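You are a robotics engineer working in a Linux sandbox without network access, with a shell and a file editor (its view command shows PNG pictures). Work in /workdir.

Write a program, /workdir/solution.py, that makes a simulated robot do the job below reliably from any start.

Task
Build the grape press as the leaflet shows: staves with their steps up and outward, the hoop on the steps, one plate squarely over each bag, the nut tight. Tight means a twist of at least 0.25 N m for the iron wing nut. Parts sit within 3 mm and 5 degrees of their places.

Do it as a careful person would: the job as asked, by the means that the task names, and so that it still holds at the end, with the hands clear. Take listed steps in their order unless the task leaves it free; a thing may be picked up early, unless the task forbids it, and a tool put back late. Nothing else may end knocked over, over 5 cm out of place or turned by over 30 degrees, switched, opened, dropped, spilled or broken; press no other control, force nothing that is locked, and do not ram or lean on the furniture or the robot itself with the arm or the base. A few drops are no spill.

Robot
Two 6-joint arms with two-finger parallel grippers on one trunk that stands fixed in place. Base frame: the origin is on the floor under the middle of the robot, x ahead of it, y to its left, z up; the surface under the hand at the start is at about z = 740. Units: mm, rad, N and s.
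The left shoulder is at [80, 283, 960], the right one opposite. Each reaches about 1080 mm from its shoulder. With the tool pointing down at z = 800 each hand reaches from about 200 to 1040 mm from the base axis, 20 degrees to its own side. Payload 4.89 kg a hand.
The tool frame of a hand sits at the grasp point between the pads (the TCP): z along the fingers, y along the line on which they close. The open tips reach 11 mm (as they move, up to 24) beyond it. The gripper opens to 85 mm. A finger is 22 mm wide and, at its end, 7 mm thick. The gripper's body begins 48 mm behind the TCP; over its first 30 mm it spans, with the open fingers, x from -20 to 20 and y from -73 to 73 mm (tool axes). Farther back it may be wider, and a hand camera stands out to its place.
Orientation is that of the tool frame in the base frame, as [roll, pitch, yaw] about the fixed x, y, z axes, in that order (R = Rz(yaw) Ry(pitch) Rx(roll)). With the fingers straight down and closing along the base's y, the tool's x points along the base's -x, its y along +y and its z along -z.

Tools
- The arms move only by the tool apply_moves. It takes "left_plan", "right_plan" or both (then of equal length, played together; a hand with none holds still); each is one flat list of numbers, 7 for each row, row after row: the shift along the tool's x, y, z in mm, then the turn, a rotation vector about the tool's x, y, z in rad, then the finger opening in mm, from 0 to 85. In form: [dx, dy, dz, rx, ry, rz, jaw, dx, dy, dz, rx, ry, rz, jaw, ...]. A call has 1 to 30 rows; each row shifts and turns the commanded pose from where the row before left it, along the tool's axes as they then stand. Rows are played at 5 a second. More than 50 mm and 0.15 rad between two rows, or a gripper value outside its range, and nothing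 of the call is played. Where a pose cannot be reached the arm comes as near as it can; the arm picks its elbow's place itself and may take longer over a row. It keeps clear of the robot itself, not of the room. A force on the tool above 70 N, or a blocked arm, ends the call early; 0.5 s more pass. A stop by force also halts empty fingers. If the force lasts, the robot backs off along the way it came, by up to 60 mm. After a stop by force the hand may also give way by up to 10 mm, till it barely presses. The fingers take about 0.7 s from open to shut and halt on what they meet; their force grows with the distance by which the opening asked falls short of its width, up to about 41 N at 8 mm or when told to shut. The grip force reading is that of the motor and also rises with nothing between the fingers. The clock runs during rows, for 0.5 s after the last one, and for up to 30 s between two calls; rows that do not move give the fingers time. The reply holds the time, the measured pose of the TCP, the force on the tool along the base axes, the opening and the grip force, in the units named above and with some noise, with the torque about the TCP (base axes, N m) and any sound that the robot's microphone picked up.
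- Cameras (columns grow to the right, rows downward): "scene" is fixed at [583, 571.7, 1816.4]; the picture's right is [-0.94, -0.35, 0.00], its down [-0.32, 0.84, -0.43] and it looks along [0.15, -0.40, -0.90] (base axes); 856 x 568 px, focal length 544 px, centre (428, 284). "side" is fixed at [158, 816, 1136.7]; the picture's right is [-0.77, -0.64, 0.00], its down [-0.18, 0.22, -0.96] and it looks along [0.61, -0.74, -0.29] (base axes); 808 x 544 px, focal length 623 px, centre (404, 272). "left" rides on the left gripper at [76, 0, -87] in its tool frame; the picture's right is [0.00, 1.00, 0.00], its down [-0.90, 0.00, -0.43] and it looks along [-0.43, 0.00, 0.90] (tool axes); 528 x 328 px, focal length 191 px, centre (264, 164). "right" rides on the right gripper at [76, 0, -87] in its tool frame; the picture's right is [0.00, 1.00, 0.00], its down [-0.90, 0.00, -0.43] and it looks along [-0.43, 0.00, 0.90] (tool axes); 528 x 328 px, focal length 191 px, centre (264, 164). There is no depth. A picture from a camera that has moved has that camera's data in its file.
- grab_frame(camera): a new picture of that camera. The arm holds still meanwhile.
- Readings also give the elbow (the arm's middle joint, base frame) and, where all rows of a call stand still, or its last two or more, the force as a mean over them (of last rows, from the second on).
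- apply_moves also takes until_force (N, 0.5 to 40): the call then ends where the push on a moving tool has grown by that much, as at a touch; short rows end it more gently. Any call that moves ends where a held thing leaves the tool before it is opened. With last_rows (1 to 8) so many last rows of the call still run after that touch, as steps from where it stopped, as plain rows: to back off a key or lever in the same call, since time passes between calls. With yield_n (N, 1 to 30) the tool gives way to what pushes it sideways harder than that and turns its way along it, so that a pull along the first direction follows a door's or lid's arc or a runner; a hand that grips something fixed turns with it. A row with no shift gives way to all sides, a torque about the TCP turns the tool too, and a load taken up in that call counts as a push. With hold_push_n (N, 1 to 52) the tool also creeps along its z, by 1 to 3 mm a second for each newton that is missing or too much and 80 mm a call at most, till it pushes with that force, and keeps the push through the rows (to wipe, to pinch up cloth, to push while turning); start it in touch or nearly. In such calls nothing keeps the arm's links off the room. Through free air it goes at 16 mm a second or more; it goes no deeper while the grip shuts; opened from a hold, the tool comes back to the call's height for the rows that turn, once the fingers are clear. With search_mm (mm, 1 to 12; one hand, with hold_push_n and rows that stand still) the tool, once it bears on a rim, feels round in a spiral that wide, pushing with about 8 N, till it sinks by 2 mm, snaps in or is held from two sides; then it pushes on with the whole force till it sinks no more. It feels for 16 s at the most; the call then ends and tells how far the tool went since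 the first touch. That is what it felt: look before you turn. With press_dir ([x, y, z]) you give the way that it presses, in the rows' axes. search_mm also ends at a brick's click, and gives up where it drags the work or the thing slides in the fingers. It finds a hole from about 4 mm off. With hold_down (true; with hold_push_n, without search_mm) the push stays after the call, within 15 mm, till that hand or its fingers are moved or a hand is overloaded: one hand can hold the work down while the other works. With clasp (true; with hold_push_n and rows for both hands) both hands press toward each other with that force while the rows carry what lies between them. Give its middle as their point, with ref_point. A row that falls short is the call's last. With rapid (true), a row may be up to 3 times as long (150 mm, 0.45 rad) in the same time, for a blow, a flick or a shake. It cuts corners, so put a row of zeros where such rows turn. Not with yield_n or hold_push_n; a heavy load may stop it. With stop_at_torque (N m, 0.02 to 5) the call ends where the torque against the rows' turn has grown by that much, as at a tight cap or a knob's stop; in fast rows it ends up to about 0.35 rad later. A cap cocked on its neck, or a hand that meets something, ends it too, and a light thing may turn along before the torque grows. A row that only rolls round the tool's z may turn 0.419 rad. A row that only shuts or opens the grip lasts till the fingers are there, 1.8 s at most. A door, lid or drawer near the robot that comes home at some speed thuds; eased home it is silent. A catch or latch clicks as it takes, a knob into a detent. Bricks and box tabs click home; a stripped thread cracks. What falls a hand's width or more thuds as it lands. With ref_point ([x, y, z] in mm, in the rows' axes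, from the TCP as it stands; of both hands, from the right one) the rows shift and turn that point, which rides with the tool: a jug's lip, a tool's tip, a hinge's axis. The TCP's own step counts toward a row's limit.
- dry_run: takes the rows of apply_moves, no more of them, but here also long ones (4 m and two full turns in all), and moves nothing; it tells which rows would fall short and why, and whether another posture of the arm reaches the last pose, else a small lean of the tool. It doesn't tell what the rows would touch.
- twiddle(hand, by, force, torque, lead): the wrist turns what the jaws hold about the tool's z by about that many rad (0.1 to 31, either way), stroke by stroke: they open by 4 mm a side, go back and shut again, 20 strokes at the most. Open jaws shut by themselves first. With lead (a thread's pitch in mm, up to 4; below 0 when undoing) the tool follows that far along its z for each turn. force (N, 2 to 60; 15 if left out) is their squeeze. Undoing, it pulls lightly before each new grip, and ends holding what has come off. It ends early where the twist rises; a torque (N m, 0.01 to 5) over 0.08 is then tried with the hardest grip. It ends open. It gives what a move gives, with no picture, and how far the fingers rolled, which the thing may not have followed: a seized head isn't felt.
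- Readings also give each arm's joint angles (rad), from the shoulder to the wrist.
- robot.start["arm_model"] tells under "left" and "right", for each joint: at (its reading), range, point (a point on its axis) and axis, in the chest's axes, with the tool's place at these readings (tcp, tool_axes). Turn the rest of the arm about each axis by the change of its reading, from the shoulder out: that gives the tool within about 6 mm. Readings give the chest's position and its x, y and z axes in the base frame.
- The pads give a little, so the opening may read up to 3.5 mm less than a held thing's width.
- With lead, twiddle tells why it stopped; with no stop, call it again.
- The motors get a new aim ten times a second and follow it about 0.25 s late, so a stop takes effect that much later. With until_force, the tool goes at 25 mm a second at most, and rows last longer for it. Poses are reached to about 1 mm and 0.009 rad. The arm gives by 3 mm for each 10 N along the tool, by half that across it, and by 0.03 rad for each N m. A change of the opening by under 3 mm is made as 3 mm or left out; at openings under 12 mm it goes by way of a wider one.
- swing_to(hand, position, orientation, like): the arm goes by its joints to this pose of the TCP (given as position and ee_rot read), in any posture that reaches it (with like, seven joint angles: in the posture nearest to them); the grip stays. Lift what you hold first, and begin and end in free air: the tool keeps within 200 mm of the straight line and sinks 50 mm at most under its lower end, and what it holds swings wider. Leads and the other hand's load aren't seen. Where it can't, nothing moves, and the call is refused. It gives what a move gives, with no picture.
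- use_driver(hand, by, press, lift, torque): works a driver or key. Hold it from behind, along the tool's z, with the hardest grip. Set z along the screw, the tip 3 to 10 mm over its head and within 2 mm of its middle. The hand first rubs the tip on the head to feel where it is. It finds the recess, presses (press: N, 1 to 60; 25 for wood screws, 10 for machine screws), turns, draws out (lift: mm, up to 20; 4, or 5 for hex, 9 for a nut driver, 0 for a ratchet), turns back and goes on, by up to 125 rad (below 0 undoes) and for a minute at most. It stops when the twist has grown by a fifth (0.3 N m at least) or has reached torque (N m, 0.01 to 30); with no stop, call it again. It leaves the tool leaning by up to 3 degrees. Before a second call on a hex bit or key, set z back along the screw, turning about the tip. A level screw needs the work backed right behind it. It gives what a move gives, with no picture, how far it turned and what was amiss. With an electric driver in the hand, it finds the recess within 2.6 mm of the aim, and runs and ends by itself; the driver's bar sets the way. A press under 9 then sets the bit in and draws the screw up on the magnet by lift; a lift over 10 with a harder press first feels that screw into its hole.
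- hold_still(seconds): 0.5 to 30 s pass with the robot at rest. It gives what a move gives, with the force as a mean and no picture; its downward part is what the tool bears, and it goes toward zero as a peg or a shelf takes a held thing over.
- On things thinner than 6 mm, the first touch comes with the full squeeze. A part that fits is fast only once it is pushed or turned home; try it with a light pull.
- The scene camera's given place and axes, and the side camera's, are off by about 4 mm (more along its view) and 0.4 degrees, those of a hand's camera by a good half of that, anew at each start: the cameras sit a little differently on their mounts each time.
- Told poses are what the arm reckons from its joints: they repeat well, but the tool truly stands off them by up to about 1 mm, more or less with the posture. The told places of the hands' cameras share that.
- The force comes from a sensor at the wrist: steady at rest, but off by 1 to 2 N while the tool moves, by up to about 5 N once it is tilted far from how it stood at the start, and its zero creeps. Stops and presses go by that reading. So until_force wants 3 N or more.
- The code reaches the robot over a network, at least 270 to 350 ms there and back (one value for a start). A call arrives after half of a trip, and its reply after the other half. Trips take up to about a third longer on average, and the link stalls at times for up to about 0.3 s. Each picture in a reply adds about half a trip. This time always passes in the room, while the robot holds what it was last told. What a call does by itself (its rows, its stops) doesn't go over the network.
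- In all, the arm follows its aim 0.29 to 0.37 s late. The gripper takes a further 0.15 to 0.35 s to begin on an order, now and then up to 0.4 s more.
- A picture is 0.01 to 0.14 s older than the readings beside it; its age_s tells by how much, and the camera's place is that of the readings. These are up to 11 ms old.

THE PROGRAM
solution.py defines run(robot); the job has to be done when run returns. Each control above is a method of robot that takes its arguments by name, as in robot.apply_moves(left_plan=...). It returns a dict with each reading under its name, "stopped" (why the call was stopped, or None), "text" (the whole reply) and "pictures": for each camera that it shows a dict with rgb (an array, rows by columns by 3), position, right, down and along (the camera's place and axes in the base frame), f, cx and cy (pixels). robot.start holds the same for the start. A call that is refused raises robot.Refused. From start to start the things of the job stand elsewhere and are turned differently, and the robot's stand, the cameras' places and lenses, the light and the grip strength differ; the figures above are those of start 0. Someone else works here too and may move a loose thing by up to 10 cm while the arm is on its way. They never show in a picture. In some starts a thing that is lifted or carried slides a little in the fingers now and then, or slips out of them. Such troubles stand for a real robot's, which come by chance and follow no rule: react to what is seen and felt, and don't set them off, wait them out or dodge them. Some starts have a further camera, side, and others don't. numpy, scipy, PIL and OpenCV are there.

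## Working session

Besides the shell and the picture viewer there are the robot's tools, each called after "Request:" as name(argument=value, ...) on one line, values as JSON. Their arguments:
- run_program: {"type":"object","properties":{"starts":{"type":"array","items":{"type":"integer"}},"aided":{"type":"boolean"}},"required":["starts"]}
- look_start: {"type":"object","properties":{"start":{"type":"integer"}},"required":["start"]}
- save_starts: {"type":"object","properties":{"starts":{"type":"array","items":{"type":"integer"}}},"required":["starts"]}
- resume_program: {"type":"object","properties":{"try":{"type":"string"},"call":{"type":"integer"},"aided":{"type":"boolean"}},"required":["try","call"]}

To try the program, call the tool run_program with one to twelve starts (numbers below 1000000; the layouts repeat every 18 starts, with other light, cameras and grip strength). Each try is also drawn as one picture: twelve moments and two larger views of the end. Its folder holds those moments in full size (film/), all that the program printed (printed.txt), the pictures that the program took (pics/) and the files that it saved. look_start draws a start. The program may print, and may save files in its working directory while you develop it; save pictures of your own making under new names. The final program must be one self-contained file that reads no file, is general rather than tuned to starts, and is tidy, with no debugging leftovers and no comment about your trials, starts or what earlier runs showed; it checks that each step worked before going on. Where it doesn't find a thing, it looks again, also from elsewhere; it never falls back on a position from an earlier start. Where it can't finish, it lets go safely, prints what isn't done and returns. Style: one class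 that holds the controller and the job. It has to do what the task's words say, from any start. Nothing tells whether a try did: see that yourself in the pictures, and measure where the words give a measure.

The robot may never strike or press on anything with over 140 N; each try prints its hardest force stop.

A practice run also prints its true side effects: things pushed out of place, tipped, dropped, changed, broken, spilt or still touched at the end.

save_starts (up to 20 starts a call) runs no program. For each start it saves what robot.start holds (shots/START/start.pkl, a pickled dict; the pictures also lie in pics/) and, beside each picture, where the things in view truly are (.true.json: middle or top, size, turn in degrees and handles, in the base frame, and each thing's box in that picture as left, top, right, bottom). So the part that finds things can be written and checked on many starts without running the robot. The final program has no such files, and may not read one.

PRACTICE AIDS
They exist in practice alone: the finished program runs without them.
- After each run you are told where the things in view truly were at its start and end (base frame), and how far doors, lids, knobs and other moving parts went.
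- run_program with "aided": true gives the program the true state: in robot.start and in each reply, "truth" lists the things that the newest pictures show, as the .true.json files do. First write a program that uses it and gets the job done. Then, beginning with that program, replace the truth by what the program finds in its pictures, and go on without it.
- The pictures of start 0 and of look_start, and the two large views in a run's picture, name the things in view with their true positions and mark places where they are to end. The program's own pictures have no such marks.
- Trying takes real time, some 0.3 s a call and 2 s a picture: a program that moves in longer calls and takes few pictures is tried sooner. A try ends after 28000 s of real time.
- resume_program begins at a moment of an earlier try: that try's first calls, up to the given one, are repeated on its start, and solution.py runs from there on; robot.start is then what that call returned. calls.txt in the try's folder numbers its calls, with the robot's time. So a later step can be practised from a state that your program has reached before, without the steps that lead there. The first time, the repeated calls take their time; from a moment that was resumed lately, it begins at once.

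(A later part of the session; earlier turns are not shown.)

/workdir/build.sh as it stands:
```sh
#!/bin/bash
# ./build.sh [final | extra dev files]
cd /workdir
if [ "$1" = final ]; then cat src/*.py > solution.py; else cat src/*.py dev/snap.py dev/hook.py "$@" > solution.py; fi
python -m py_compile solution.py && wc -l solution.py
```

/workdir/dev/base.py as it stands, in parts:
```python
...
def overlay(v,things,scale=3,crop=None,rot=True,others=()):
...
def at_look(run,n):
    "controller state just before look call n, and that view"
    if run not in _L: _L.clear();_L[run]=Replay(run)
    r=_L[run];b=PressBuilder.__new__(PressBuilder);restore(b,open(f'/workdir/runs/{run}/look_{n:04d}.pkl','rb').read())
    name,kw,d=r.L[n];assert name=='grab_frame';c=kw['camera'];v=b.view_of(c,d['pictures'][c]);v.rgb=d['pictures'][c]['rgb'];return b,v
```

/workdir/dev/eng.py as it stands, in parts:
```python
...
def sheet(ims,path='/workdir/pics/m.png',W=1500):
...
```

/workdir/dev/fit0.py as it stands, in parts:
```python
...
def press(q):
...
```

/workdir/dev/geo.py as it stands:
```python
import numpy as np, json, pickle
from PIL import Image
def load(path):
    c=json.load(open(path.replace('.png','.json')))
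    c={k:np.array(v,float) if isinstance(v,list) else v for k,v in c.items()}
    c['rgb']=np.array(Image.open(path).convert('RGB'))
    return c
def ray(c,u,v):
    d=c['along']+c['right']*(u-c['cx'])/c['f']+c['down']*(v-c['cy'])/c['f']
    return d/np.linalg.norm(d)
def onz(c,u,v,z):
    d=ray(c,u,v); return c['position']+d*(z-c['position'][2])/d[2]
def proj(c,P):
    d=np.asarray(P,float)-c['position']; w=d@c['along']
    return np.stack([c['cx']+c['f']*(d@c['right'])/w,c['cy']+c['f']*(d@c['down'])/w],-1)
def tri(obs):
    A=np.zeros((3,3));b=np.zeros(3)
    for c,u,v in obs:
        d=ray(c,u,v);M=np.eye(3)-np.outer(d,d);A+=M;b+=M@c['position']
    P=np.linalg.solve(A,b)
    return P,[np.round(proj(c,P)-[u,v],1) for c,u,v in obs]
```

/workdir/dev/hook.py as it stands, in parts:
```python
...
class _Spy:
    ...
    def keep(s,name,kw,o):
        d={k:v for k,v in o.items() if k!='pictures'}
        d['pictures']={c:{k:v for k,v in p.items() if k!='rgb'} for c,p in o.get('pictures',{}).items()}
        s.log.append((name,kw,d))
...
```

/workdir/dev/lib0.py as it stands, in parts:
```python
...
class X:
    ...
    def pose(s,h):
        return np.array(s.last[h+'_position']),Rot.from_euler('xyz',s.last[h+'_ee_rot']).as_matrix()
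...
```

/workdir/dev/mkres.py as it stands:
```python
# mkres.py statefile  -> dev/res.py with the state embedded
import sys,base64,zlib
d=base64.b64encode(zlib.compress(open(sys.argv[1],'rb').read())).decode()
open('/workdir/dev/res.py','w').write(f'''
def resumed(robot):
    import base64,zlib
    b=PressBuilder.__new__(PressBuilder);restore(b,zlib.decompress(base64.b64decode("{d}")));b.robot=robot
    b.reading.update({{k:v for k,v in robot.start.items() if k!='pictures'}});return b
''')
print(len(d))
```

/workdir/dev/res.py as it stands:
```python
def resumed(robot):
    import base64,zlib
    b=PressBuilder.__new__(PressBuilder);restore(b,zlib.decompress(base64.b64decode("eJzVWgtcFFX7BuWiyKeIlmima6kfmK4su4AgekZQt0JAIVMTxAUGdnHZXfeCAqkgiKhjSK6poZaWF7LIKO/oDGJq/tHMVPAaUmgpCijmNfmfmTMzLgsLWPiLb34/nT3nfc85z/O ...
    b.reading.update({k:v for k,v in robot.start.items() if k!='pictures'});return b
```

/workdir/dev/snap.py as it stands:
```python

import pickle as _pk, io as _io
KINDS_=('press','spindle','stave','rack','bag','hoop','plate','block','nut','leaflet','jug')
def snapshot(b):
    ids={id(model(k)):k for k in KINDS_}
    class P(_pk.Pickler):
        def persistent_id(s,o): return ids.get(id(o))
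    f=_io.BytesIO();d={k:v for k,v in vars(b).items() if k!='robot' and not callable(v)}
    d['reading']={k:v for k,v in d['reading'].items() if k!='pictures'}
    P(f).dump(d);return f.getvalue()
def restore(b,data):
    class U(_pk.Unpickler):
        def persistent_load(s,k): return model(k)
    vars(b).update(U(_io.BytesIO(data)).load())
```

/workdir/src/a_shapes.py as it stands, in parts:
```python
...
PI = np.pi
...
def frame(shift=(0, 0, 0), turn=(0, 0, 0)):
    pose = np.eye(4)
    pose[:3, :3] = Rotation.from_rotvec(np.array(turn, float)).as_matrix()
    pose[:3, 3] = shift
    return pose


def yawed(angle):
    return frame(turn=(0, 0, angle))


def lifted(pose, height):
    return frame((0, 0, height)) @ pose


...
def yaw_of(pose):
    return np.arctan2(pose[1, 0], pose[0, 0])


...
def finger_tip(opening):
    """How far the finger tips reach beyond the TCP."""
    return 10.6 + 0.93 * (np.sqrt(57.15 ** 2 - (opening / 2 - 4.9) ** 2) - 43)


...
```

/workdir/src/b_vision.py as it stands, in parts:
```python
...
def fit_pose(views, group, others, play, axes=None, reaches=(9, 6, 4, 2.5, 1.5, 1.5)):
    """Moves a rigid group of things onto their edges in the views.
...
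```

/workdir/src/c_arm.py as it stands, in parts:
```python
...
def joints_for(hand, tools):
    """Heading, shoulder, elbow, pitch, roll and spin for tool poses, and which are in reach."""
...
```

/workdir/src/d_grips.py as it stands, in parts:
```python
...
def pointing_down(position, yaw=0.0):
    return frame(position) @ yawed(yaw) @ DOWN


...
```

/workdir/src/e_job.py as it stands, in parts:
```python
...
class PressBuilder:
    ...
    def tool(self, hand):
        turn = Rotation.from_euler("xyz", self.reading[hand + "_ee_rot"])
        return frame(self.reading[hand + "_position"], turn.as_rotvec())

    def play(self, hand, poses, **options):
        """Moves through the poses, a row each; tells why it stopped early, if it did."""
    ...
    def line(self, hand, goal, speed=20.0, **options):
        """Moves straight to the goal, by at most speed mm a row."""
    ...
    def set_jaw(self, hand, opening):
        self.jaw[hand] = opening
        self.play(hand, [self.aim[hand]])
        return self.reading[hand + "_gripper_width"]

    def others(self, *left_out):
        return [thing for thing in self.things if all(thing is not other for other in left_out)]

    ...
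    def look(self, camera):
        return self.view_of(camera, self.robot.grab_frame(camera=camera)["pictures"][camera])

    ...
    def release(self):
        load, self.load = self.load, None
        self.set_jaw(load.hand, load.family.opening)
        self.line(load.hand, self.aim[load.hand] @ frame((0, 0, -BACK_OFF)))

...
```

View /workdir/runs/012_start2/film.png

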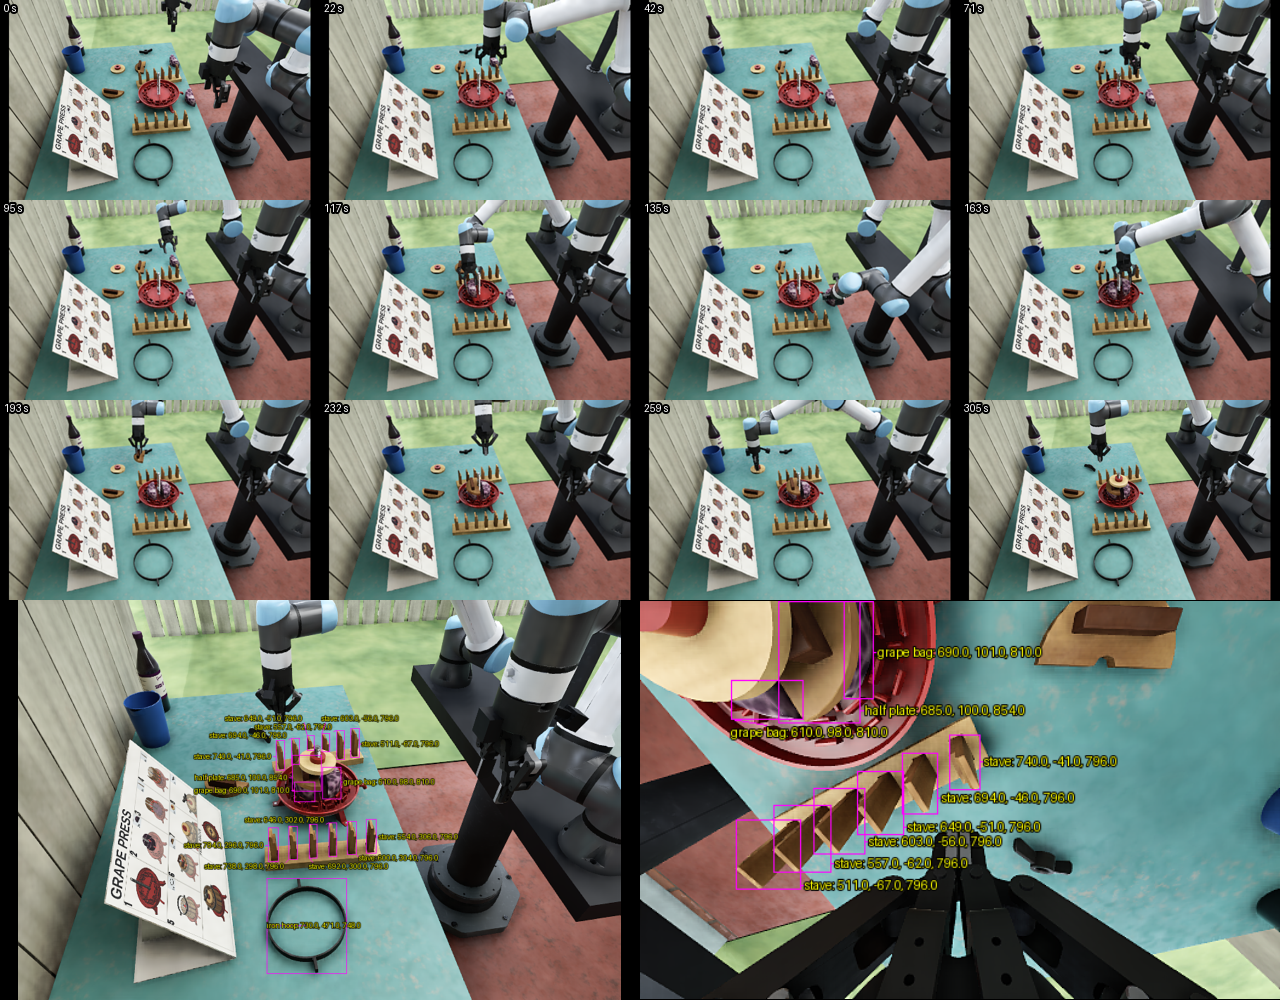

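```bash
cd /workdir && grep -E '^RES|^spin|real time|Error' runs/013_start16/printed.txt | cut -c1-190; grep -E 'heard|stopped' runs/013_start16/printed.txt | cut -c1-330; grep -v '^ *$' runs/012_start2/printed.txt | sed -n '/STEP plate/,/STEP block/p' | cut -c1-170
```

```text
spin -2.005233367873201
RES hover nut [ -0.38  -0.04 194.5 ] yaw 180 tilt [-0.2  0. ] spin 2.007 F [0.5, 1.7, -1.6] T [-0.22, 0.06, -0.01] 30.4
RES wound nut [ -0.21   0.   193.8 ] yaw 101 tilt [ 0.2 -0.1] spin -2.902 F [0.5, 0.4, -1.2] T [-0.06, 0.05, 0.0] 30.4
RES touch nut [  0.59   0.2  171.1 ] yaw 101 tilt [ 0.2 -0.1] spin -2.902 F [1.2, 1.3, -1.2] T [-0.14, 0.04, 0.0] 30.4
RES push nut [  0.59   0.2  171.1 ] yaw 101 tilt [ 0.2 -0.1] spin -2.902 F [0.0, 1.1, 3.8] T [-0.19, 0.02, 0.0] 30.4
RES turn nut [  0.52  -0.24 170.9 ] yaw 60 tilt [ 0.2 -0.3] spin -2.185 F [0.4, 1.2, 5.0] T [-0.27, 0.07, 0.04] 30.4
RES turn nut [  0.22  -0.51 170.6 ] yaw 18 tilt [ 0.  -0.4] spin -1.457 F [-3.3, -2.6, 3.8] T [-0.18, -0.38, 0.05] 30.4
RES turn nut [ -0.21  -0.51 170.4 ] yaw -23 tilt [ 0.  -0.3] spin -0.74 F [-3.6, -2.0, 1.4] T [-0.21, -0.11, 0.02] 30.4
RES turn nut [ -0.31  -0.38 170.  ] yaw -64 tilt [-0.1 -0.1] spin -0.021 F [-3.6, -0.6, 1.8] T [-0.41, 0.07, 0.02] 30.4
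RES turn nut [ -0.31   0.01 169.8 ] yaw -105 tilt [-0.1 -0. ] spin 0.698 F [-2.7, 1.2, 1.5] T [-0.11, 0.01, 0.06] 30.4
RES turn nut [ -0.27   0.51 169.5 ] yaw -146 tilt [-0.  0.] spin 1.421 F [-3.4, 2.1, 2.3] T [-0.29, -0.03, 0.02] 30.4
RES turn nut [  0.24   0.57 169.3 ] yaw 172 tilt [-0.  0.] spin 2.14 F [-2.4, 2.4, 3.0] T [-0.31, 0.04, 0.03] 30.4
RES turn nut [  0.78   0.28 169.1 ] yaw 131 tilt [ 0. -0.] spin 2.859 F [1.2, 0.6, 3.0] T [-0.12, 0.09, 0.03] 30.4
RES pull nut [  0.78   0.28 169.1 ] yaw 131 tilt [ 0. -0.] spin 2.857 F [1.5, 0.7, -2.2] T [-0.06, 0.12, -0.05] 30.4
RES back nut [  0.78   0.28 169.1 ] yaw 131 tilt [ 0. -0.] spin 2.857 F [0.5, 0.5, 2.6] T [-0.1, 0.07, -0.05] 30.4
RES regrip nut [  0.54   0.42 167.7 ] yaw -49 tilt [ 0.1 -0.3] spin -0.281 F [-0.3, 2.8, 0.4] T [-0.18, 0.07, 0.02] 30.4
RES stroke nut [ -0.38  -0.58 166.7 ] yaw 131 tilt [0.1 0.4] spin 2.859 F [-4.6, -0.3, 5.8] T [-0.22, 0.15, 0.04] 30.4
RES regrip nut [  0.5    0.47 165.6 ] yaw -49 tilt [-0.1 -0.4] spin -0.284 F [-1.0, 3.3, 1.5] T [-0.15, 0.09, 0.02] 30.4
RES stroke nut [ -0.33  -0.23 164.5 ] yaw 131 tilt [0.  0.3] spin 2.855 F [-1.6, 1.6, 4.7] T [-0.33, -0.1, 0.03] 30.4
RES regrip nut [  0.46   0.34 163.1 ] yaw -49 tilt [ 0.  -0.4] spin -0.284 F [-1.0, 3.5, 0.1] T [-0.14, 0.04, 0.03] 30.4
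RES stroke nut [ -0.37  -0.08 162.1 ] yaw 131 tilt [-0.1  0.1] spin 2.855 F [-1.5, 0.8, 3.7] T [-0.18, -0.07, 0.07] 30.4
RES regrip nut [  0.34   0.22 160.6 ] yaw -49 tilt [ 0.1 -0.3] spin -0.281 F [-0.5, 2.0, -0.2] T [-0.21, 0.01, 0.01] 30.4
RES stroke nut [ -0.01  -0.12 159.5 ] yaw 132 tilt [-0.   0.2] spin 2.85 F [-1.7, 0.9, 3.9] T [-0.23, -0.19, 0.05] 30.4
RES regrip nut [  0.32   0.09 157.4 ] yaw -49 tilt [-0.1 -0.5] spin -0.29 F [0.0, 1.7, 0.9] T [-0.11, 0.13, 0.02] 30.4
RES stroke nut [  0.26  -0.14 156.9 ] yaw 176 tilt [-0.   0.2] spin 2.084 F [-1.0, 0.8, 3.8] T [-0.35, -0.31, -0.08] 30.4
RES more nut [  0.31  -0.15 156.9 ] yaw 174 tilt [-0.2  0.2] spin 2.112 F [0.5, 1.8, 0.4] T [-0.25, 0.06, 0.06] 30.4
RES more nut [  0.31  -0.15 156.9 ] yaw 171 tilt [-0.1  0.3] spin 2.157 F [0.6, 0.9, 0.9] T [-0.13, 0.08, 0.09] 30.4
RES more nut [  0.3   -0.15 156.9 ] yaw 169 tilt [-0.1  0.3] spin 2.194 F [0.2, 1.6, 0.6] T [-0.23, 0.02, 0.09] 30.4
RES more nut [  0.3   -0.15 156.9 ] yaw 167 tilt [-0.1  0.3] spin 2.236 F [1.2, 1.6, 0.2] T [-0.23, 0.18, 0.08] 30.4
RES more nut [  0.3   -0.15 156.9 ] yaw 165 tilt [-0.1  0.3] spin 2.276 F [0.0, 1.1, 0.5] T [-0.15, -0.01, 0.11] 30.4
real time 172 cpu 1
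#3 t313 r n4 [650.7  -0.1 936.8] F [1.2, 1.3, -1.2] w 30.4 43.3 {'until_force': 6} stopped in row 4 (right hand): the force on the tool changed by as much as was asked; the commanded pose now lies on the row's line, as far along as the tool got stopped in row 4 (right hand): the force on the tool changed by as much as was asked;
#46 t403 r n11 [650.3  -0.3 922.6] F [-1.0, 0.8, 3.8] w 30.4 44.1 {'hold_push_n': 5, 'stop_at_torque': 0.3} stopped in row 10 (right hand): the torque grew by the amount asked; the commanded pose is now the measured one stopped in row 10 (right hand): the torque grew by the amount asked; the commanded pose is now the measured on
==== STEP plate after call 66
MOVE plate right [ 696.68 -218.98  740.  ] [649.78  99.71 835.  ] w 16 grip [ 34.2  -18.63  42.11] [ 0.    0.41 -0.91] cam [-0.   -0.91 -0.41] cost 1.12 True
#67 t173 l n4 [642.2  69.3 881. ] F [-1.3, 0.0, -0.2] w 52.1 0.0   
#68 t178 l n21 [ 431.1  479.6 1110.2] F [0.8, -0.8, 0.8] w 52.1 0.0   
#69 t183 r n17 [ 721.7 -263.   828.2] F [-0.9, -0.6, 0.6] w 28.3 0.1   
#70 grab_frame right
confirm plate 0.83 121 [0.41 0.01]
#71 t185 r n2 [ 723.5 -261.2  820.5] F [-1.2, -0.4, -0.1] w 28.3 0.0   
#72 t188 r n4 [ 726.5 -244.1  782.5] F [-0.6, -0.6, 0.8] w 28.3 0.0 {'until_force': 8}  
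#73 t189 r n1 [ 726.4 -244.2  782.4] F [-0.7, -0.7, 0.7] w 16.0 40.9   left_mean force: [1.03, -0.39, 0.63] | right_mean force: [-0.43, -0.72, 0.73]
#74 t191 r n5 [ 726.4 -244.2  806.8] F [-0.5, -0.8, -2.1] w 16.0 41.0   
#75 t193 r n5 [ 726.5 -244.4  866.4] F [-0.5, -0.8, -2.1] w 16.0 40.2   
#76 t197 r n14 [ 684.6   51.4 1042.2] F [-0.1, -0.6, -1.5] w 16.0 41.1   
#77 t200 r n6 [684.1  79.9 978.8] F [-1.1, -1.0, -0.9] w 16.0 40.8   
#78 grab_frame right
inspect plate 0.7 94 [ 0.18 -0.    0.18] [ 0.   -0.4  -0.09]
press 0.63 150 [ 0.15 -0.02]
#79 t202 r n2 [684.3  81.2 975.5] F [-0.4, -0.2, -0.3] w 16.0 40.4   
#80 t203 r n1 [684.3  81.2 975.6] F [-0.6, -0.2, -0.3] w 16.0 41.1   
#81 t208 r n9 [684.9  80.9 877.5] F [-0.9, -1.4, 1.4] w 16.0 40.6 {'until_force': 8} stopped in row 9 (right hand): the force on the tool changed by as much as was asked;
seat height -0.18 miss [-0.15  0.26  0.  ] end [ 0.65  0.33 -0.13]
#82 t210 r n1 [684.9  80.9 877.5] F [-0.4, -1.3, 0.2] w 22.0 0.1   left_mean force: [0.89, -0.53, 0.12] | right_mean force: [-0.52, -1.24, 0.41]
#83 t212 r n5 [685.3  60.4 923.2] F [-0.3, -0.3, -1.2] w 22.0 0.1   
#84 grab_frame right
confirm plate 0.83 103 [0.66 0.  ]
==== STEP plate after call 84
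MOVE plate right [900.88 -16.26 740.  ] [649.78  99.71 835.  ] w 16 grip [34.2  18.63 42.11] [ 0.   -0.41 -0.91] cam [-0.    0.91 -0.41] cost 1.2 True
#85 t218 r n23 [877.   30.6 827.3] F [-0.9, -0.2, -0.4] w 27.9 0.0   
#86 grab_frame right
confirm plate 0.81 118 [0.39 0.01]
#87 t220 r n2 [880.4  29.  820.2] F [0.3, -0.1, 0.8] w 27.9 0.0   
#88 t223 r n4 [896.1  22.9 782.1] F [-0.4, -0.3, 1.2] w 27.9 0.0 {'until_force': 8}  
#89 t225 r n1 [896.1  22.9 782.2] F [-0.1, -0.4, 1.2] w 16.0 40.7   left_mean force: [0.96, -0.56, 0.05] | right_mean force: [-0.5, -0.29, 1.46]
#90 t226 r n5 [896.   22.6 807.2] F [-0.4, -0.5, -0.3] w 0.0 32.6  stopped in row 5 (right hand): the held thing left the tool; the commanded pose is now the measured one
#91 t232 r n22 [ 614.2   79.7 1036.9] F [-0.5, -1.0, -0.5] w 0.0 32.0   
#92 t234 r n6 [614.7  80.3 976.7] F [-0.1, -0.8, 0.3] w 0.0 31.7   
#93 grab_frame right
inspect plate 0.19 92 [ 0.03 -0.   -0.03] [ 0.   -0.03 -0.  ]
press 0.73 132 [0.05 0.06]
#94 t236 r n2 [615.6  80.  975.8] F [-0.4, -0.9, 0.4] w 0.0 31.9   
#95 t237 r n1 [615.7  81.1 976. ] F [-0.2, -1.1, 0.1] w 0.0 32.3   
#96 t243 r n9 [616.2  81.2 867.9] F [0.5, 0.0, -0.3] w 0.0 32.4 {'until_force': 8}  
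seat height -9.3 miss [ 0.03 -0.54  0.  ] end [-0.65 -0.43 -9.09]
#97 t245 r n1 [616.2  81.2 867.9] F [-0.2, -0.1, -0.3] w 22.0 0.0   left_mean force: [1.2, -0.15, 0.16] | right_mean force: [-0.03, 0.04, -0.35]
#98 t247 r n5 [616.3  61.3 912.8] F [-0.2, -1.1, -0.3] w 22.0 0.2   
#99 grab_frame right
confirm plate 0.25 102 [4.21 0.01]
==== STEP block after call 99
```

```bash
cd /workdir/dev && cat > t_x.py <<'EOF'
exec(open('/workdir/dev/base.py').read())
run='013_start16';ims=[]
for f in sorted(glob.glob(f'../runs/{run}/look_*')):
    n=int(f[-8:-4]);b,v=at_look(run,n);L=b.load;t=L.thing
    if L.thing and b.jaw['right']==0: t.pose=v.tool@L.offset;keep=t.pose
    else: t.pose=frame(keep[:3,3])@yawed(yaw_of(v.tool@L.offset))
    z0=t.pose[2,3]-740
    s=fit_pose([v],[t],b.others(t),(0.1,0.1,5,0,0,0.1),axes=t.pose)
    print(n,z0,t.pose[2,3]-740,s)
    ims.append(overlay(v,[t for t in b.things if t.kind in('nut','block','plate')],4,(180,100,350,270),rot=False))
sheet(ims,W=1400)
EOF
python t_x.py
```

```text
5 171.10090560576282 171.089893761261 (0.5555555555555556, 75.0)
14 169.10071989357186 169.01800911807982 (0.5280898876404494, 74.0)
47 156.90074426699357 152.62013805177753 (0.3977272727272727, 73.0)
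60 156.90074426699357 163.772853832353 (0.6096413568552654, 95.15511185711532)
```

View /workdir/pics/m.png

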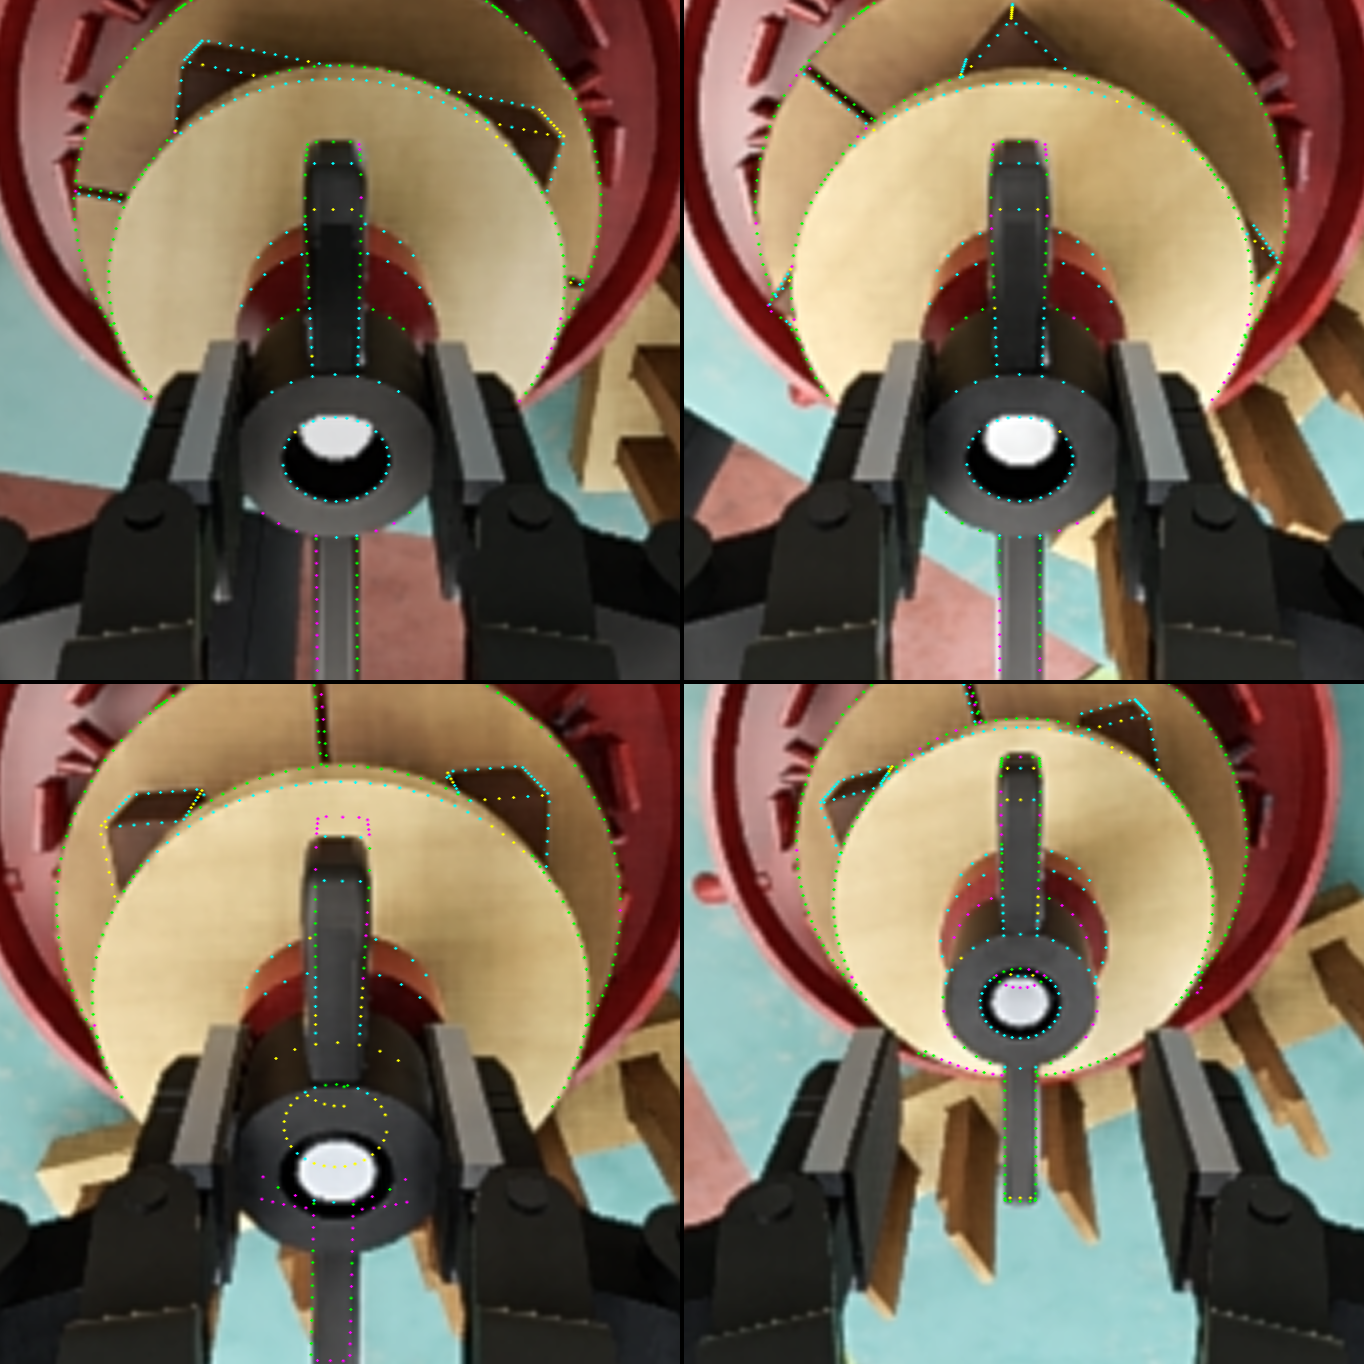

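```bash
cd /workdir && cat > dev/x_nut2.py <<'EOF'
def dev_run(robot):
    b=resumed(robot);h='right';L=b.load;nut=L.thing
    def st(tag):
        p=b.tool(h)@L.offset
        print('RES',tag,'nut',(p[:3,3]-b.press.pose[:3,3]).round(2),'yaw',round(np.degrees(yaw_of(p))),'F',b.reading[h+'_force'],'T',b.reading[h+'_wrist_torque'],b.reading[h+'_gripper_width'])
    def roll(a,step=0.4,**o):
        n=int(abs(a)/step)+1
        return b.play(h,[b.aim[h]@yawed(a*(i+1)/n) for i in range(n)],**o)
    b.line(h,lifted(b.aim[h],-30),until_force=6);st('touch')
    nut.pose=frame(b.press.pose[:3,3]+(0,0,171),(0,0,yaw_of(b.tool(h)@L.offset)))
    b.release()
    def see():
        z=nut.pose[2,3];s=fit_pose([b.look(h)],[nut],b.others(nut),(0,0,2,0,0,0.1),axes=nut.pose);print('RES see',z-740,nut.pose[2,3]-740,s)
    see()
    for k in range(16):
        opts=[nut.pose@yawed(a)@L.grip for a in (0,PI)]
        tool=max(opts,key=lambda t:joints_for(h,[t])[0][0,5])
        spin=joints_for(h,[tool])[0][0,5]-joints_for(h,[b.aim[h]])[0][0,5]
        roll(-spin);b.line(h,lifted(tool,34));b.line(h,tool,until_force=6);b.set_jaw(h,0)
        b.line(h,lifted(tool,-1.5));st('regrip')
        y0=yaw_of(b.tool(h))
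        if k<8: s=roll(PI,0.4,stop_at_torque=0.3);st('stroke')
        else:
            for j in range(6):
                s=roll(PI/6,0.1,stop_at_torque=0.35);st('part')
                if s or b.reading[h+'_wrist_torque'][2]>0.3: s=True;break
        a=(y0-yaw_of(b.tool(h))+1)%(2*PI)-1
        nut.pose=nut.pose@frame((0,0,-2.5*a/2/PI),(0,0,-a))
        if s:
            for j in range(8):
                roll(0.03);b.play(h,[b.aim[h]]*3);st('more')
                if abs(b.reading[h+'_wrist_torque'][2])>0.7: break
        b.set_jaw(h,42);b.line(h,lifted(b.aim[h],36))
        if k%3==2 or s: see()
        if s: break
EOF
./build.sh dev/res.py dev/x_nut2.py
```

```text
1217 solution.py
```

Request:
resume_program(try="012_start16", call=121)

```text
start 16: the program ran to its end; ended at 601 s after 150 calls; force stops 0; side effects: none; picture: runs/014_start16/film.png
truly, at the start (base frame, mm): stave middle [575.0, 169.0, 796.0], turned -180.0 degrees; stave middle [621.0, 170.0, 796.0], turned -180.0 degrees; stave middle [667.0, 170.0, 796.0], turned -180.0 degrees; stave middle [713.0, 170.0, 796.0], turned -180.0 degrees; stave middle [759.0, 170.0, 796.0], turned -180.0 degrees; stave middle [805.0, 170.0, 796.0], turned -180.0 degrees; stave middle [540.0, -161.0, 796.0], turned -168.0 degrees; stave middle [585.0, -152.0, 796.0], turned -168.0 degrees; stave middle [630.0, -143.0, 796.0], turned -168.0 degrees; stave middle [675.0, -133.0, 796.0], turned -168.0 degrees; stave middle [720.0, -124.0, 796.0], turned -168.0 degrees; stave middle [765.0, -114.0, 796.0], turned -168.0 degrees; iron hoop middle [703.0, 444.0, 748.0], turned 152.0 degrees; grape bag middle [505.0, 251.0, 765.0], turned -82.0 degrees; half plate middle [537.0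, -284.0, 759.0], turned -88.0 degrees; grape bag middle [505.0, -447.0, 765.0], turned -72.0 degrees
truly, at the end (base frame, mm): stave middle [575.0, 169.0, 796.0], turned -180.0 degrees; stave middle [621.0, 170.0, 796.0], turned -180.0 degrees; stave middle [667.0, 170.0, 796.0], turned -180.0 degrees; stave middle [713.0, 170.0, 796.0], turned -180.0 degrees; stave middle [759.0, 170.0, 796.0], turned -180.0 degrees; stave middle [805.0, 170.0, 796.0], turned -180.0 degrees; stave middle [540.0, -161.0, 796.0], turned -168.0 degrees; stave middle [585.0, -152.0, 796.0], turned -168.0 degrees; stave middle [630.0, -143.0, 796.0], turned -168.0 degrees; stave middle [675.0, -133.0, 796.0], turned -168.0 degrees; stave middle [720.0, -124.0, 796.0], turned -168.0 degrees; stave middle [765.0, -114.0, 796.0], turned -168.0 degrees; iron hoop middle [703.0, 444.0, 748.0], turned 152.0 degrees; grape bag middle [610.0, -1.0, 810.0], turned 90.0 degrees; half plate middle [685.0, -1.0, 854.0], turned -91.0 degrees; grape bag middle [691.0, 0.0, 810.0], turned -91.0 degrees
```

```bash
cd /workdir; grep -E '^RES|^spin|real time|Error' runs/014_start16/printed.txt | cut -c1-190; grep -E 'heard|stopped' runs/014_start16/printed.txt | cut -c1-230
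```

```text
RES touch nut [  0.02   0.76 171.  ] yaw 180 F [0.3, 2.2, -0.9] T [-0.21, 0.0, 0.01] 30.4
RES see 171.0 170.8206534620963 (0.3812038939347165, 94.89080140207919)
RES regrip nut [  0.23  -0.46 170.5 ] yaw 0 F [1.0, 1.2, 3.0] T [-0.19, 0.09, 0.03] 30.4
RES stroke nut [  0.27   0.76 169.5 ] yaw -180 F [1.9, 5.3, 1.4] T [-0.27, -0.1, 0.04] 30.4
RES regrip nut [  0.22  -0.59 169.2 ] yaw 0 F [0.5, 1.1, 3.1] T [-0.19, 0.0, -0.01] 30.4
RES stroke nut [  0.23   0.66 168.2 ] yaw 180 F [3.2, 4.7, 0.9] T [-0.15, 0.14, 0.05] 30.4
RES regrip nut [  0.09  -0.36 167.5 ] yaw 0 F [0.7, 1.2, 4.4] T [-0.17, 0.1, -0.01] 30.4
RES stroke nut [ -0.01   0.43 166.7 ] yaw 180 F [3.1, 4.9, 0.3] T [-0.16, 0.1, 0.06] 30.4
RES see 167.06835448455263 167.45016683717927 (0.5019067392381521, 95.42108844411169)
RES regrip nut [  0.17  -0.46 167.1 ] yaw -1 F [0.3, 1.3, 4.8] T [-0.25, 0.15, 0.02] 30.4
RES stroke nut [  0.18   0.81 166.4 ] yaw 179 F [1.5, 4.5, 2.3] T [-0.18, 0.03, 0.05] 30.4
RES regrip nut [  0.22  -0.54 165.3 ] yaw -1 F [0.8, 0.8, 2.9] T [-0.12, 0.1, -0.01] 30.4
RES stroke nut [  0.26   0.41 164.2 ] yaw 179 F [2.7, 4.2, 3.4] T [-0.1, 0.11, 0.05] 30.4
RES regrip nut [  0.22  -0.51 164.  ] yaw -1 F [0.9, 0.7, 4.6] T [-0.19, 0.17, 0.0] 30.4
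RES stroke nut [  0.29   0.56 162.9 ] yaw 179 F [2.8, 4.8, 2.6] T [-0.27, 0.12, 0.05] 30.4
RES see 163.69985729642428 164.41930660821015 (0.46616968197194636, 95.5220104731846)
RES regrip nut [  0.19  -0.09 162.9 ] yaw -1 F [0.7, 1.4, 2.9] T [-0.23, 0.05, 0.01] 30.4
RES stroke nut [  0.11   0.21 162.  ] yaw 179 F [3.2, 5.3, 3.2] T [-0.26, 0.2, 0.05] 30.4
RES regrip nut [  0.12  -0.11 161.8 ] yaw -1 F [0.1, 1.3, 4.9] T [-0.27, 0.1, 0.01] 30.4
RES stroke nut [  0.23   0.21 160.7 ] yaw 179 F [1.7, 4.7, 2.7] T [-0.21, 0.01, 0.05] 30.4
RES regrip nut [  0.22  -0.36 160.3 ] yaw -1 F [0.9, 0.9, 3.8] T [-0.22, 0.17, -0.02] 30.4
RES part nut [  0.01  -0.32 160.1 ] yaw -30 F [-0.4, 1.4, 4.1] T [-0.27, 0.02, 0.04] 30.4
RES part nut [ -0.17  -0.22 160.  ] yaw -60 F [0.4, 1.3, 2.6] T [-0.19, 0.05, 0.02] 30.4
RES part nut [ -0.51   0.18 159.9 ] yaw -91 F [-2.4, 1.5, 3.2] T [-0.19, 0.04, 0.04] 30.4
RES part nut [ -0.42   0.41 159.8 ] yaw -121 F [-1.9, 2.3, 3.5] T [-0.23, 0.06, 0.03] 30.4
RES part nut [ -0.32   0.53 159.6 ] yaw -151 F [3.2, 4.4, 3.0] T [-0.23, 0.24, 0.02] 30.4
RES part nut [  0.18   0.56 159.4 ] yaw 179 F [2.7, 5.1, 3.1] T [-0.25, 0.28, 0.07] 30.4
RES see 160.67218016631705 161.33231040099497 (0.39389397480390403, 95.54171582987186)
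RES regrip nut [  0.02  -0.51 159.4 ] yaw -1 F [0.8, 1.1, 4.1] T [-0.23, 0.23, 0.02] 30.4
RES part nut [ -0.17  -0.4  159.2 ] yaw -31 F [-0.2, 1.6, 4.6] T [-0.29, 0.12, 0.03] 30.4
RES part nut [ -0.41  -0.25 159.1 ] yaw -60 F [0.2, 2.1, 2.8] T [-0.3, 0.08, 0.04] 30.4
RES part nut [ -0.46   0.08 159.1 ] yaw -90 F [-1.9, 2.0, 2.5] T [-0.27, 0.18, 0.04] 30.4
RES part nut [ -0.36   0.44 159.  ] yaw -120 F [-0.3, 4.7, 3.1] T [-0.34, 0.25, 0.03] 30.4
RES part nut [ -0.08   0.57 158.8 ] yaw -151 F [1.2, 4.2, 1.4] T [-0.12, -0.19, 0.05] 30.4
RES part nut [  0.07   0.53 158.6 ] yaw 180 F [1.6, 4.0, 2.3] T [-0.12, -0.11, 0.03] 30.4
RES regrip nut [  0.02  -0.11 157.8 ] yaw 0 F [-0.5, 1.2, 4.0] T [-0.22, -0.01, -0.02] 30.4
RES part nut [ -0.03  -0.1  157.6 ] yaw -30 F [1.4, 1.6, 4.6] T [-0.25, 0.31, 0.03] 30.4
RES part nut [ -0.    -0.06 157.4 ] yaw -60 F [1.3, 2.2, 2.6] T [-0.32, -0.01, 0.05] 30.4
RES part nut [ -0.03  -0.02 157.2 ] yaw -90 F [0.4, 1.8, 3.8] T [-0.27, 0.2, 0.05] 30.4
RES part nut [  0.03   0.09 156.7 ] yaw -120 F [0.7, 1.5, 2.4] T [0.05, -0.2, 0.03] 30.4
RES part nut [  0.07   0.14 156.7 ] yaw -150 F [0.9, 2.1, 1.4] T [-0.42, 0.42, 0.05] 30.4
RES part nut [  0.12   0.16 156.6 ] yaw -180 F [0.5, 1.8, 0.1] T [-0.15, -0.19, 0.15] 30.4
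RES regrip nut [ -0.08  -0.11 156.8 ] yaw 0 F [0.6, 1.5, 3.5] T [-0.18, 0.24, 0.01] 30.4
RES part nut [ -0.23   0.   156.7 ] yaw -30 F [-0.2, 1.6, 4.3] T [-0.21, -0.08, 0.08] 30.4
RES part nut [ -0.4    0.05 156.7 ] yaw -60 F [0.6, 0.8, 4.5] T [-0.17, 0.22, 0.11] 30.4
RES part nut [ -0.36   0.23 156.7 ] yaw -89 F [-0.5, 0.5, 5.6] T [-0.08, 0.07, 0.11] 30.4
RES part nut [ -0.05   0.34 156.7 ] yaw -120 F [0.0, 1.7, 6.3] T [-0.38, 0.29, 0.09] 30.4
RES part nut [  0.07   0.44 156.7 ] yaw -150 F [0.9, 3.6, 4.7] T [-0.06, -0.08, 0.12] 30.4
RES part nut [  0.27   0.56 156.7 ] yaw -180 F [2.1, 4.6, 5.1] T [-0.29, 0.53, 0.05] 30.4
RES see 157.58956072003696 158.23153478384972 (0.6815687264593638, 85.49264208314756)
RES regrip nut [  0.07  -0.11 157.  ] yaw 1 F [-0.3, 1.1, 8.0] T [-0.39, 0.45, -0.01] 30.4
RES part nut [  0.07   0.   156.8 ] yaw -29 F [-0.8, 2.2, 7.6] T [-0.59, 0.16, 0.2] 30.4
RES part nut [ -0.01  -0.03 156.8 ] yaw -49 F [0.8, 1.2, 1.3] T [-0.19, 0.16, -0.26] 30.4
RES more nut [ -0.01  -0.03 156.7 ] yaw -50 F [0.7, 1.6, 0.3] T [-0.39, -0.17, 0.26] 30.4
RES more nut [  0.05  -0.07 156.7 ] yaw -51 F [0.7, 2.1, 1.1] T [-0.53, 0.04, 0.24] 30.4
RES more nut [  0.05   0.03 156.7 ] yaw -53 F [1.2, 1.5, 0.5] T [-0.27, 0.13, 0.07] 30.4
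RES more nut [  0.05  -0.07 156.7 ] yaw -55 F [0.9, 2.1, 0.0] T [-0.7, -0.08, 0.1] 30.4
RES more nut [  0.05  -0.08 156.7 ] yaw -56 F [1.5, 2.1, -0.1] T [-0.6, 0.07, 0.19] 30.4
RES more nut [  0.05  -0.08 156.7 ] yaw -58 F [0.7, 1.8, 1.2] T [-0.42, 0.27, 0.03] 30.4
RES more nut [  0.03  -0.09 156.7 ] yaw -60 F [0.3, 2.2, 0.1] T [-0.37, 0.09, 0.28] 30.4
RES more nut [  0.01  -0.11 156.7 ] yaw -61 F [1.5, 1.8, -0.3] T [-0.15, 0.29, 0.04] 30.4
RES see 157.8897495435599 158.71116395736306 (0.6949634153951166, 95.46386812045708)
real time 402 cpu 1
#1 t308 r n4 [650.    0.5 936.7] F [0.3, 2.2, -0.9] w 30.4 43.8 {'until_force': 6} stopped in row 4 (right hand): the force on the tool changed by as much as was asked; the commanded pose now lies on the row's line, as far along a
#131 t574 r n6 [649.9  -0.3 922.5] F [0.8, 1.2, 1.3] w 30.4 43.6 {'stop_at_torque': 0.35} stopped in row 5 (right hand): the torque grew by the amount asked; the commanded pose is now the measured one stopped in row 5 (right hand)
```

```bash
cd /workdir && ls runs/014_start16/look_*; head -3 runs/014_start16/calls.txt;  tail -2 runs/014_start16/calls.txt; wc -l runs/014_start16/calls.txt; grep -n grab runs/014_start16/calls.txt | tail -7
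```

```text
runs/014_start16/look_0004.pkl
runs/014_start16/look_0029.pkl
runs/014_start16/look_0054.pkl
runs/014_start16/look_0084.pkl
runs/014_start16/look_0124.pkl
runs/014_start16/look_0150.pkl
1 4.4 s apply_moves
2 7.3 s apply_moves
3 7.7 s grab_frame
270 600.2 s apply_moves
271 600.6 s grab_frame
271 runs/014_start16/calls.txt
115:115 290.3 s grab_frame
125:125 311.7 s grab_frame
150:150 363.3 s grab_frame
175:175 414.7 s grab_frame
205:205 475.4 s grab_frame
245:245 558.1 s grab_frame
271:271 600.6 s grab_frame
```

```bash
cd /workdir && python dev/mkres.py runs/014_start16/look_0084.pkl; cat > dev/x_nut3.py <<'EOF'
def dev_run(robot):
    b=resumed(robot);h='right';nut=[t for t in b.things if t.kind=='nut'][0];grip=pointing_down((0,0,7+finger_tip(32)),PI/2)
    def st(tag):
        p=b.tool(h)@inv(grip)
        print('RES',tag,'nut',(p[:3,3]-b.press.pose[:3,3]).round(2),'yaw',round(np.degrees(yaw_of(p)),1),'F',b.reading[h+'_force'],'T',b.reading[h+'_wrist_torque'],b.reading[h+'_gripper_width'])
    def roll(a,step=0.4,**o):
        n=int(abs(a)/step)+1
        return b.play(h,[b.aim[h]@yawed(a*(i+1)/n) for i in range(n)],**o)
    def see():
        z=nut.pose[2,3];y=yaw_of(nut.pose);s=fit_pose([b.look(h)],[nut],b.others(nut),(0,0,2,0,0,0.2),axes=nut.pose);print('RES see',z-740,nut.pose[2,3]-740,np.degrees([y,yaw_of(nut.pose)]),s)
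    see()
    for k in range(6):
        opts=[nut.pose@yawed(a)@grip for a in (0,PI)]
        tool=max(opts,key=lambda t:joints_for(h,[t])[0][0,5])
        spin=joints_for(h,[tool])[0][0,5]-joints_for(h,[b.aim[h]])[0][0,5]
        roll(-spin);b.line(h,lifted(tool,30));b.line(h,tool,until_force=6);b.set_jaw(h,0);st('regrip')
        y0=yaw_of(b.tool(h))
        if k<2: s=roll(PI,0.4,stop_at_torque=0.3);st('stroke')
        else:
            for j in range(18):
                s=roll(PI/18,0.1);st('part')
                if b.reading[h+'_wrist_torque'][2]>0.7: s=True;break
        a=(y0-yaw_of(b.tool(h))+1)%(2*PI)-1
        nut.pose=nut.pose@frame((0,0,-2*a/2/PI),(0,0,-a))
        b.set_jaw(h,42);b.line(h,lifted(b.aim[h],36))
        see()
        if s: break
EOF
./build.sh dev/res.py dev/x_nut3.py
```

```text
5304
1209 solution.py
```

Request:
resume_program(try="014_start16", call=204)

```text
start 16: the program ran to its end; ended at 568 s after 53 calls; force stops 0; side effects: none; picture: runs/015_start16/film.png
truly, at the start (base frame, mm): stave middle [575.0, 169.0, 796.0], turned -180.0 degrees; stave middle [621.0, 170.0, 796.0], turned -180.0 degrees; stave middle [667.0, 170.0, 796.0], turned -180.0 degrees; stave middle [713.0, 170.0, 796.0], turned -180.0 degrees; stave middle [759.0, 170.0, 796.0], turned -180.0 degrees; stave middle [805.0, 170.0, 796.0], turned -180.0 degrees; stave middle [540.0, -161.0, 796.0], turned -168.0 degrees; stave middle [585.0, -152.0, 796.0], turned -168.0 degrees; stave middle [630.0, -143.0, 796.0], turned -168.0 degrees; stave middle [675.0, -133.0, 796.0], turned -168.0 degrees; stave middle [720.0, -124.0, 796.0], turned -168.0 degrees; stave middle [765.0, -114.0, 796.0], turned -168.0 degrees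; iron hoop middle [703.0, 444.0, 748.0], turned 152.0 degrees; grape bag middle [505.0, 251.0, 765.0], turned -82.0 degrees; half plate middle [537.0, -284.0, 759.0], turned -88.0 degrees; grape bag middle [505.0, -447.0, 765.0], turned -72.0 degrees
truly, at the end (base frame, mm): stave middle [575.0, 169.0, 796.0], turned -180.0 degrees; stave middle [621.0, 170.0, 796.0], turned -180.0 degrees; stave middle [667.0, 170.0, 796.0], turned -180.0 degrees; stave middle [713.0, 170.0, 796.0], turned -180.0 degrees; stave middle [759.0, 170.0, 796.0], turned -180.0 degrees; stave middle [805.0, 170.0, 796.0], turned -180.0 degrees; stave middle [540.0, -161.0, 796.0], turned -168.0 degrees; stave middle [585.0, -152.0, 796.0], turned -168.0 degrees; stave middle [630.0, -143.0, 796.0], turned -168.0 degrees; stave middle [675.0, -133.0, 796.0], turned -168.0 degrees; stave middle [720.0, -124.0, 796.0], turned -168.0 degrees; stave middle [765.0, -114.0, 796.0], turned -168.0 degrees; iron hoop middle [703.0, 444.0, 748.0], turned 152.0 degrees; grape bag middle [610.0, -1.0, 810.0], turned 90.0 degrees; half plate middle [684.0, 0.0, 854.0], turned -90.0 degrees; grape bag middle [690.0, 1.0, 810.0], turned -90.0 degrees
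```

```bash
cd /workdir; grep -E '^RES|^spin|real time|Error' runs/015_start16/printed.txt | cut -c1-190; grep -E 'heard|stopped' runs/015_start16/printed.txt | cut -c1-230
```

```text
RES see 160.67218016631705 161.11927100819594 [-0.53 -0.81] (0.43000847585395674, 95.52795933130076)
RES regrip nut [  0.04  -0.58 159.65] yaw -0.7 F [1.5, 1.3, 0.3] T [-0.21, 0.11, 0.0] 30.4
RES stroke nut [ -0.17   0.72 158.75] yaw 179.1 F [3.2, 6.1, 0.8] T [-0.28, 0.27, 0.04] 30.4
RES see 160.11812743104065 160.1813160484703 [178.98 178.72] (0.573608719133663, 95.22739467023322)
RES regrip nut [  0.22  -0.68 158.55] yaw -1.5 F [1.5, 1.6, 0.2] T [-0.05, 0.09, 0.01] 30.4
RES stroke nut [  0.2    0.81 157.55] yaw 178.6 F [1.9, 4.8, 0.2] T [-0.13, -0.32, 0.03] 30.4
RES see 159.18176402074596 159.43110629436683 [-1.2  -0.55] (0.426568872801584, 95.2592791233676)
RES regrip nut [  0.32   0.02 157.95] yaw -0.7 F [2.1, 2.6, 0.5] T [-0.2, -0.31, -0.02] 30.4
RES part nut [  0.32   0.01 157.95] yaw -10.6 F [0.0, 2.2, 2.5] T [-0.44, 0.41, 0.04] 30.4
RES part nut [  0.32   0.01 157.85] yaw -20.5 F [-0.2, 1.1, 1.6] T [-0.24, 0.37, 0.04] 30.4
RES part nut [  0.22  -0.   157.75] yaw -30.4 F [0.8, 1.8, 1.0] T [-0.17, 0.5, 0.05] 30.4
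RES part nut [  0.21  -0.01 157.75] yaw -40.5 F [0.9, 2.4, 0.2] T [-0.52, -0.18, -0.03] 30.4
RES part nut [  0.23   0.05 157.65] yaw -50.7 F [0.2, 1.7, -0.3] T [-0.59, -0.07, 0.0] 30.4
RES part nut [  0.23   0.14 157.55] yaw -60.5 F [0.8, 0.9, -0.1] T [-0.03, 0.32, -0.02] 30.4
RES part nut [  0.23   0.16 157.45] yaw -70.5 F [-0.2, 2.8, 0.5] T [-0.81, -0.18, 0.01] 30.4
RES part nut [  0.23   0.14 157.35] yaw -80.5 F [0.6, 0.1, 0.8] T [0.23, 0.29, -0.01] 30.4
RES part nut [  0.24   0.14 157.35] yaw -90.5 F [0.8, 1.7, 0.3] T [0.15, 0.23, 0.02] 30.4
RES part nut [ -0.17   0.09 157.05] yaw -100.4 F [2.0, 2.3, 0.5] T [-0.49, 0.35, 0.01] 30.4
RES part nut [ -0.17   0.09 157.05] yaw -110.5 F [0.0, 1.7, 0.6] T [-0.16, 0.02, 0.03] 30.4
RES part nut [ -0.17   0.1  156.95] yaw -120.6 F [2.2, 3.0, 0.1] T [-0.59, 0.32, 0.05] 30.4
RES part nut [ -0.17   0.19 156.95] yaw -130.4 F [-1.1, 1.6, -0.7] T [-0.19, -0.06, 0.02] 30.4
RES part nut [ -0.2    0.17 156.95] yaw -140.5 F [0.6, 2.1, -3.1] T [-0.47, 0.45, 0.03] 30.4
RES part nut [ -0.11   0.23 156.95] yaw -150.4 F [2.1, 2.2, -5.7] T [-0.25, 0.17, 0.04] 30.4
RES part nut [ -0.14   0.22 156.95] yaw -160.4 F [2.2, 5.7, -4.0] T [-0.25, -0.11, 0.04] 30.4
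RES part nut [ -0.09   0.19 156.95] yaw -170.5 F [1.4, 4.9, -3.7] T [-0.1, -0.36, 0.03] 30.4
RES part nut [ -0.08   0.24 156.95] yaw 179.5 F [2.9, 4.6, -2.0] T [-0.17, 0.54, 0.06] 30.4
RES see 158.4321908864149 158.4472111038524 [179.65 179.42] (0.5812046978052854, 85.28765790804529)
RES regrip nut [  0.06  -0.42 157.05] yaw -0.6 F [-0.1, 1.6, 1.3] T [-0.32, -0.16, -0.02] 30.4
RES part nut [ -0.03  -0.42 156.95] yaw -10.2 F [0.4, 1.8, 1.4] T [-0.23, -0.32, 0.1] 30.4
RES part nut [  0.    -0.46 156.95] yaw -20.0 F [-0.1, 1.8, 0.7] T [-0.44, -0.11, 0.27] 30.4
RES part nut [ -0.08  -0.33 156.85] yaw -29.9 F [1.2, 1.5, 0.2] T [-0.12, 0.07, 0.4] 30.4
RES part nut [ -0.17  -0.24 156.85] yaw -39.1 F [1.2, 1.2, -0.4] T [-0.16, 0.12, 0.77] 30.4
RES see 158.23330686033694 158.46199379387406 [140.92 142.05] (0.7410153714867966, 89.25329161426855)
real time 132 cpu 1
```

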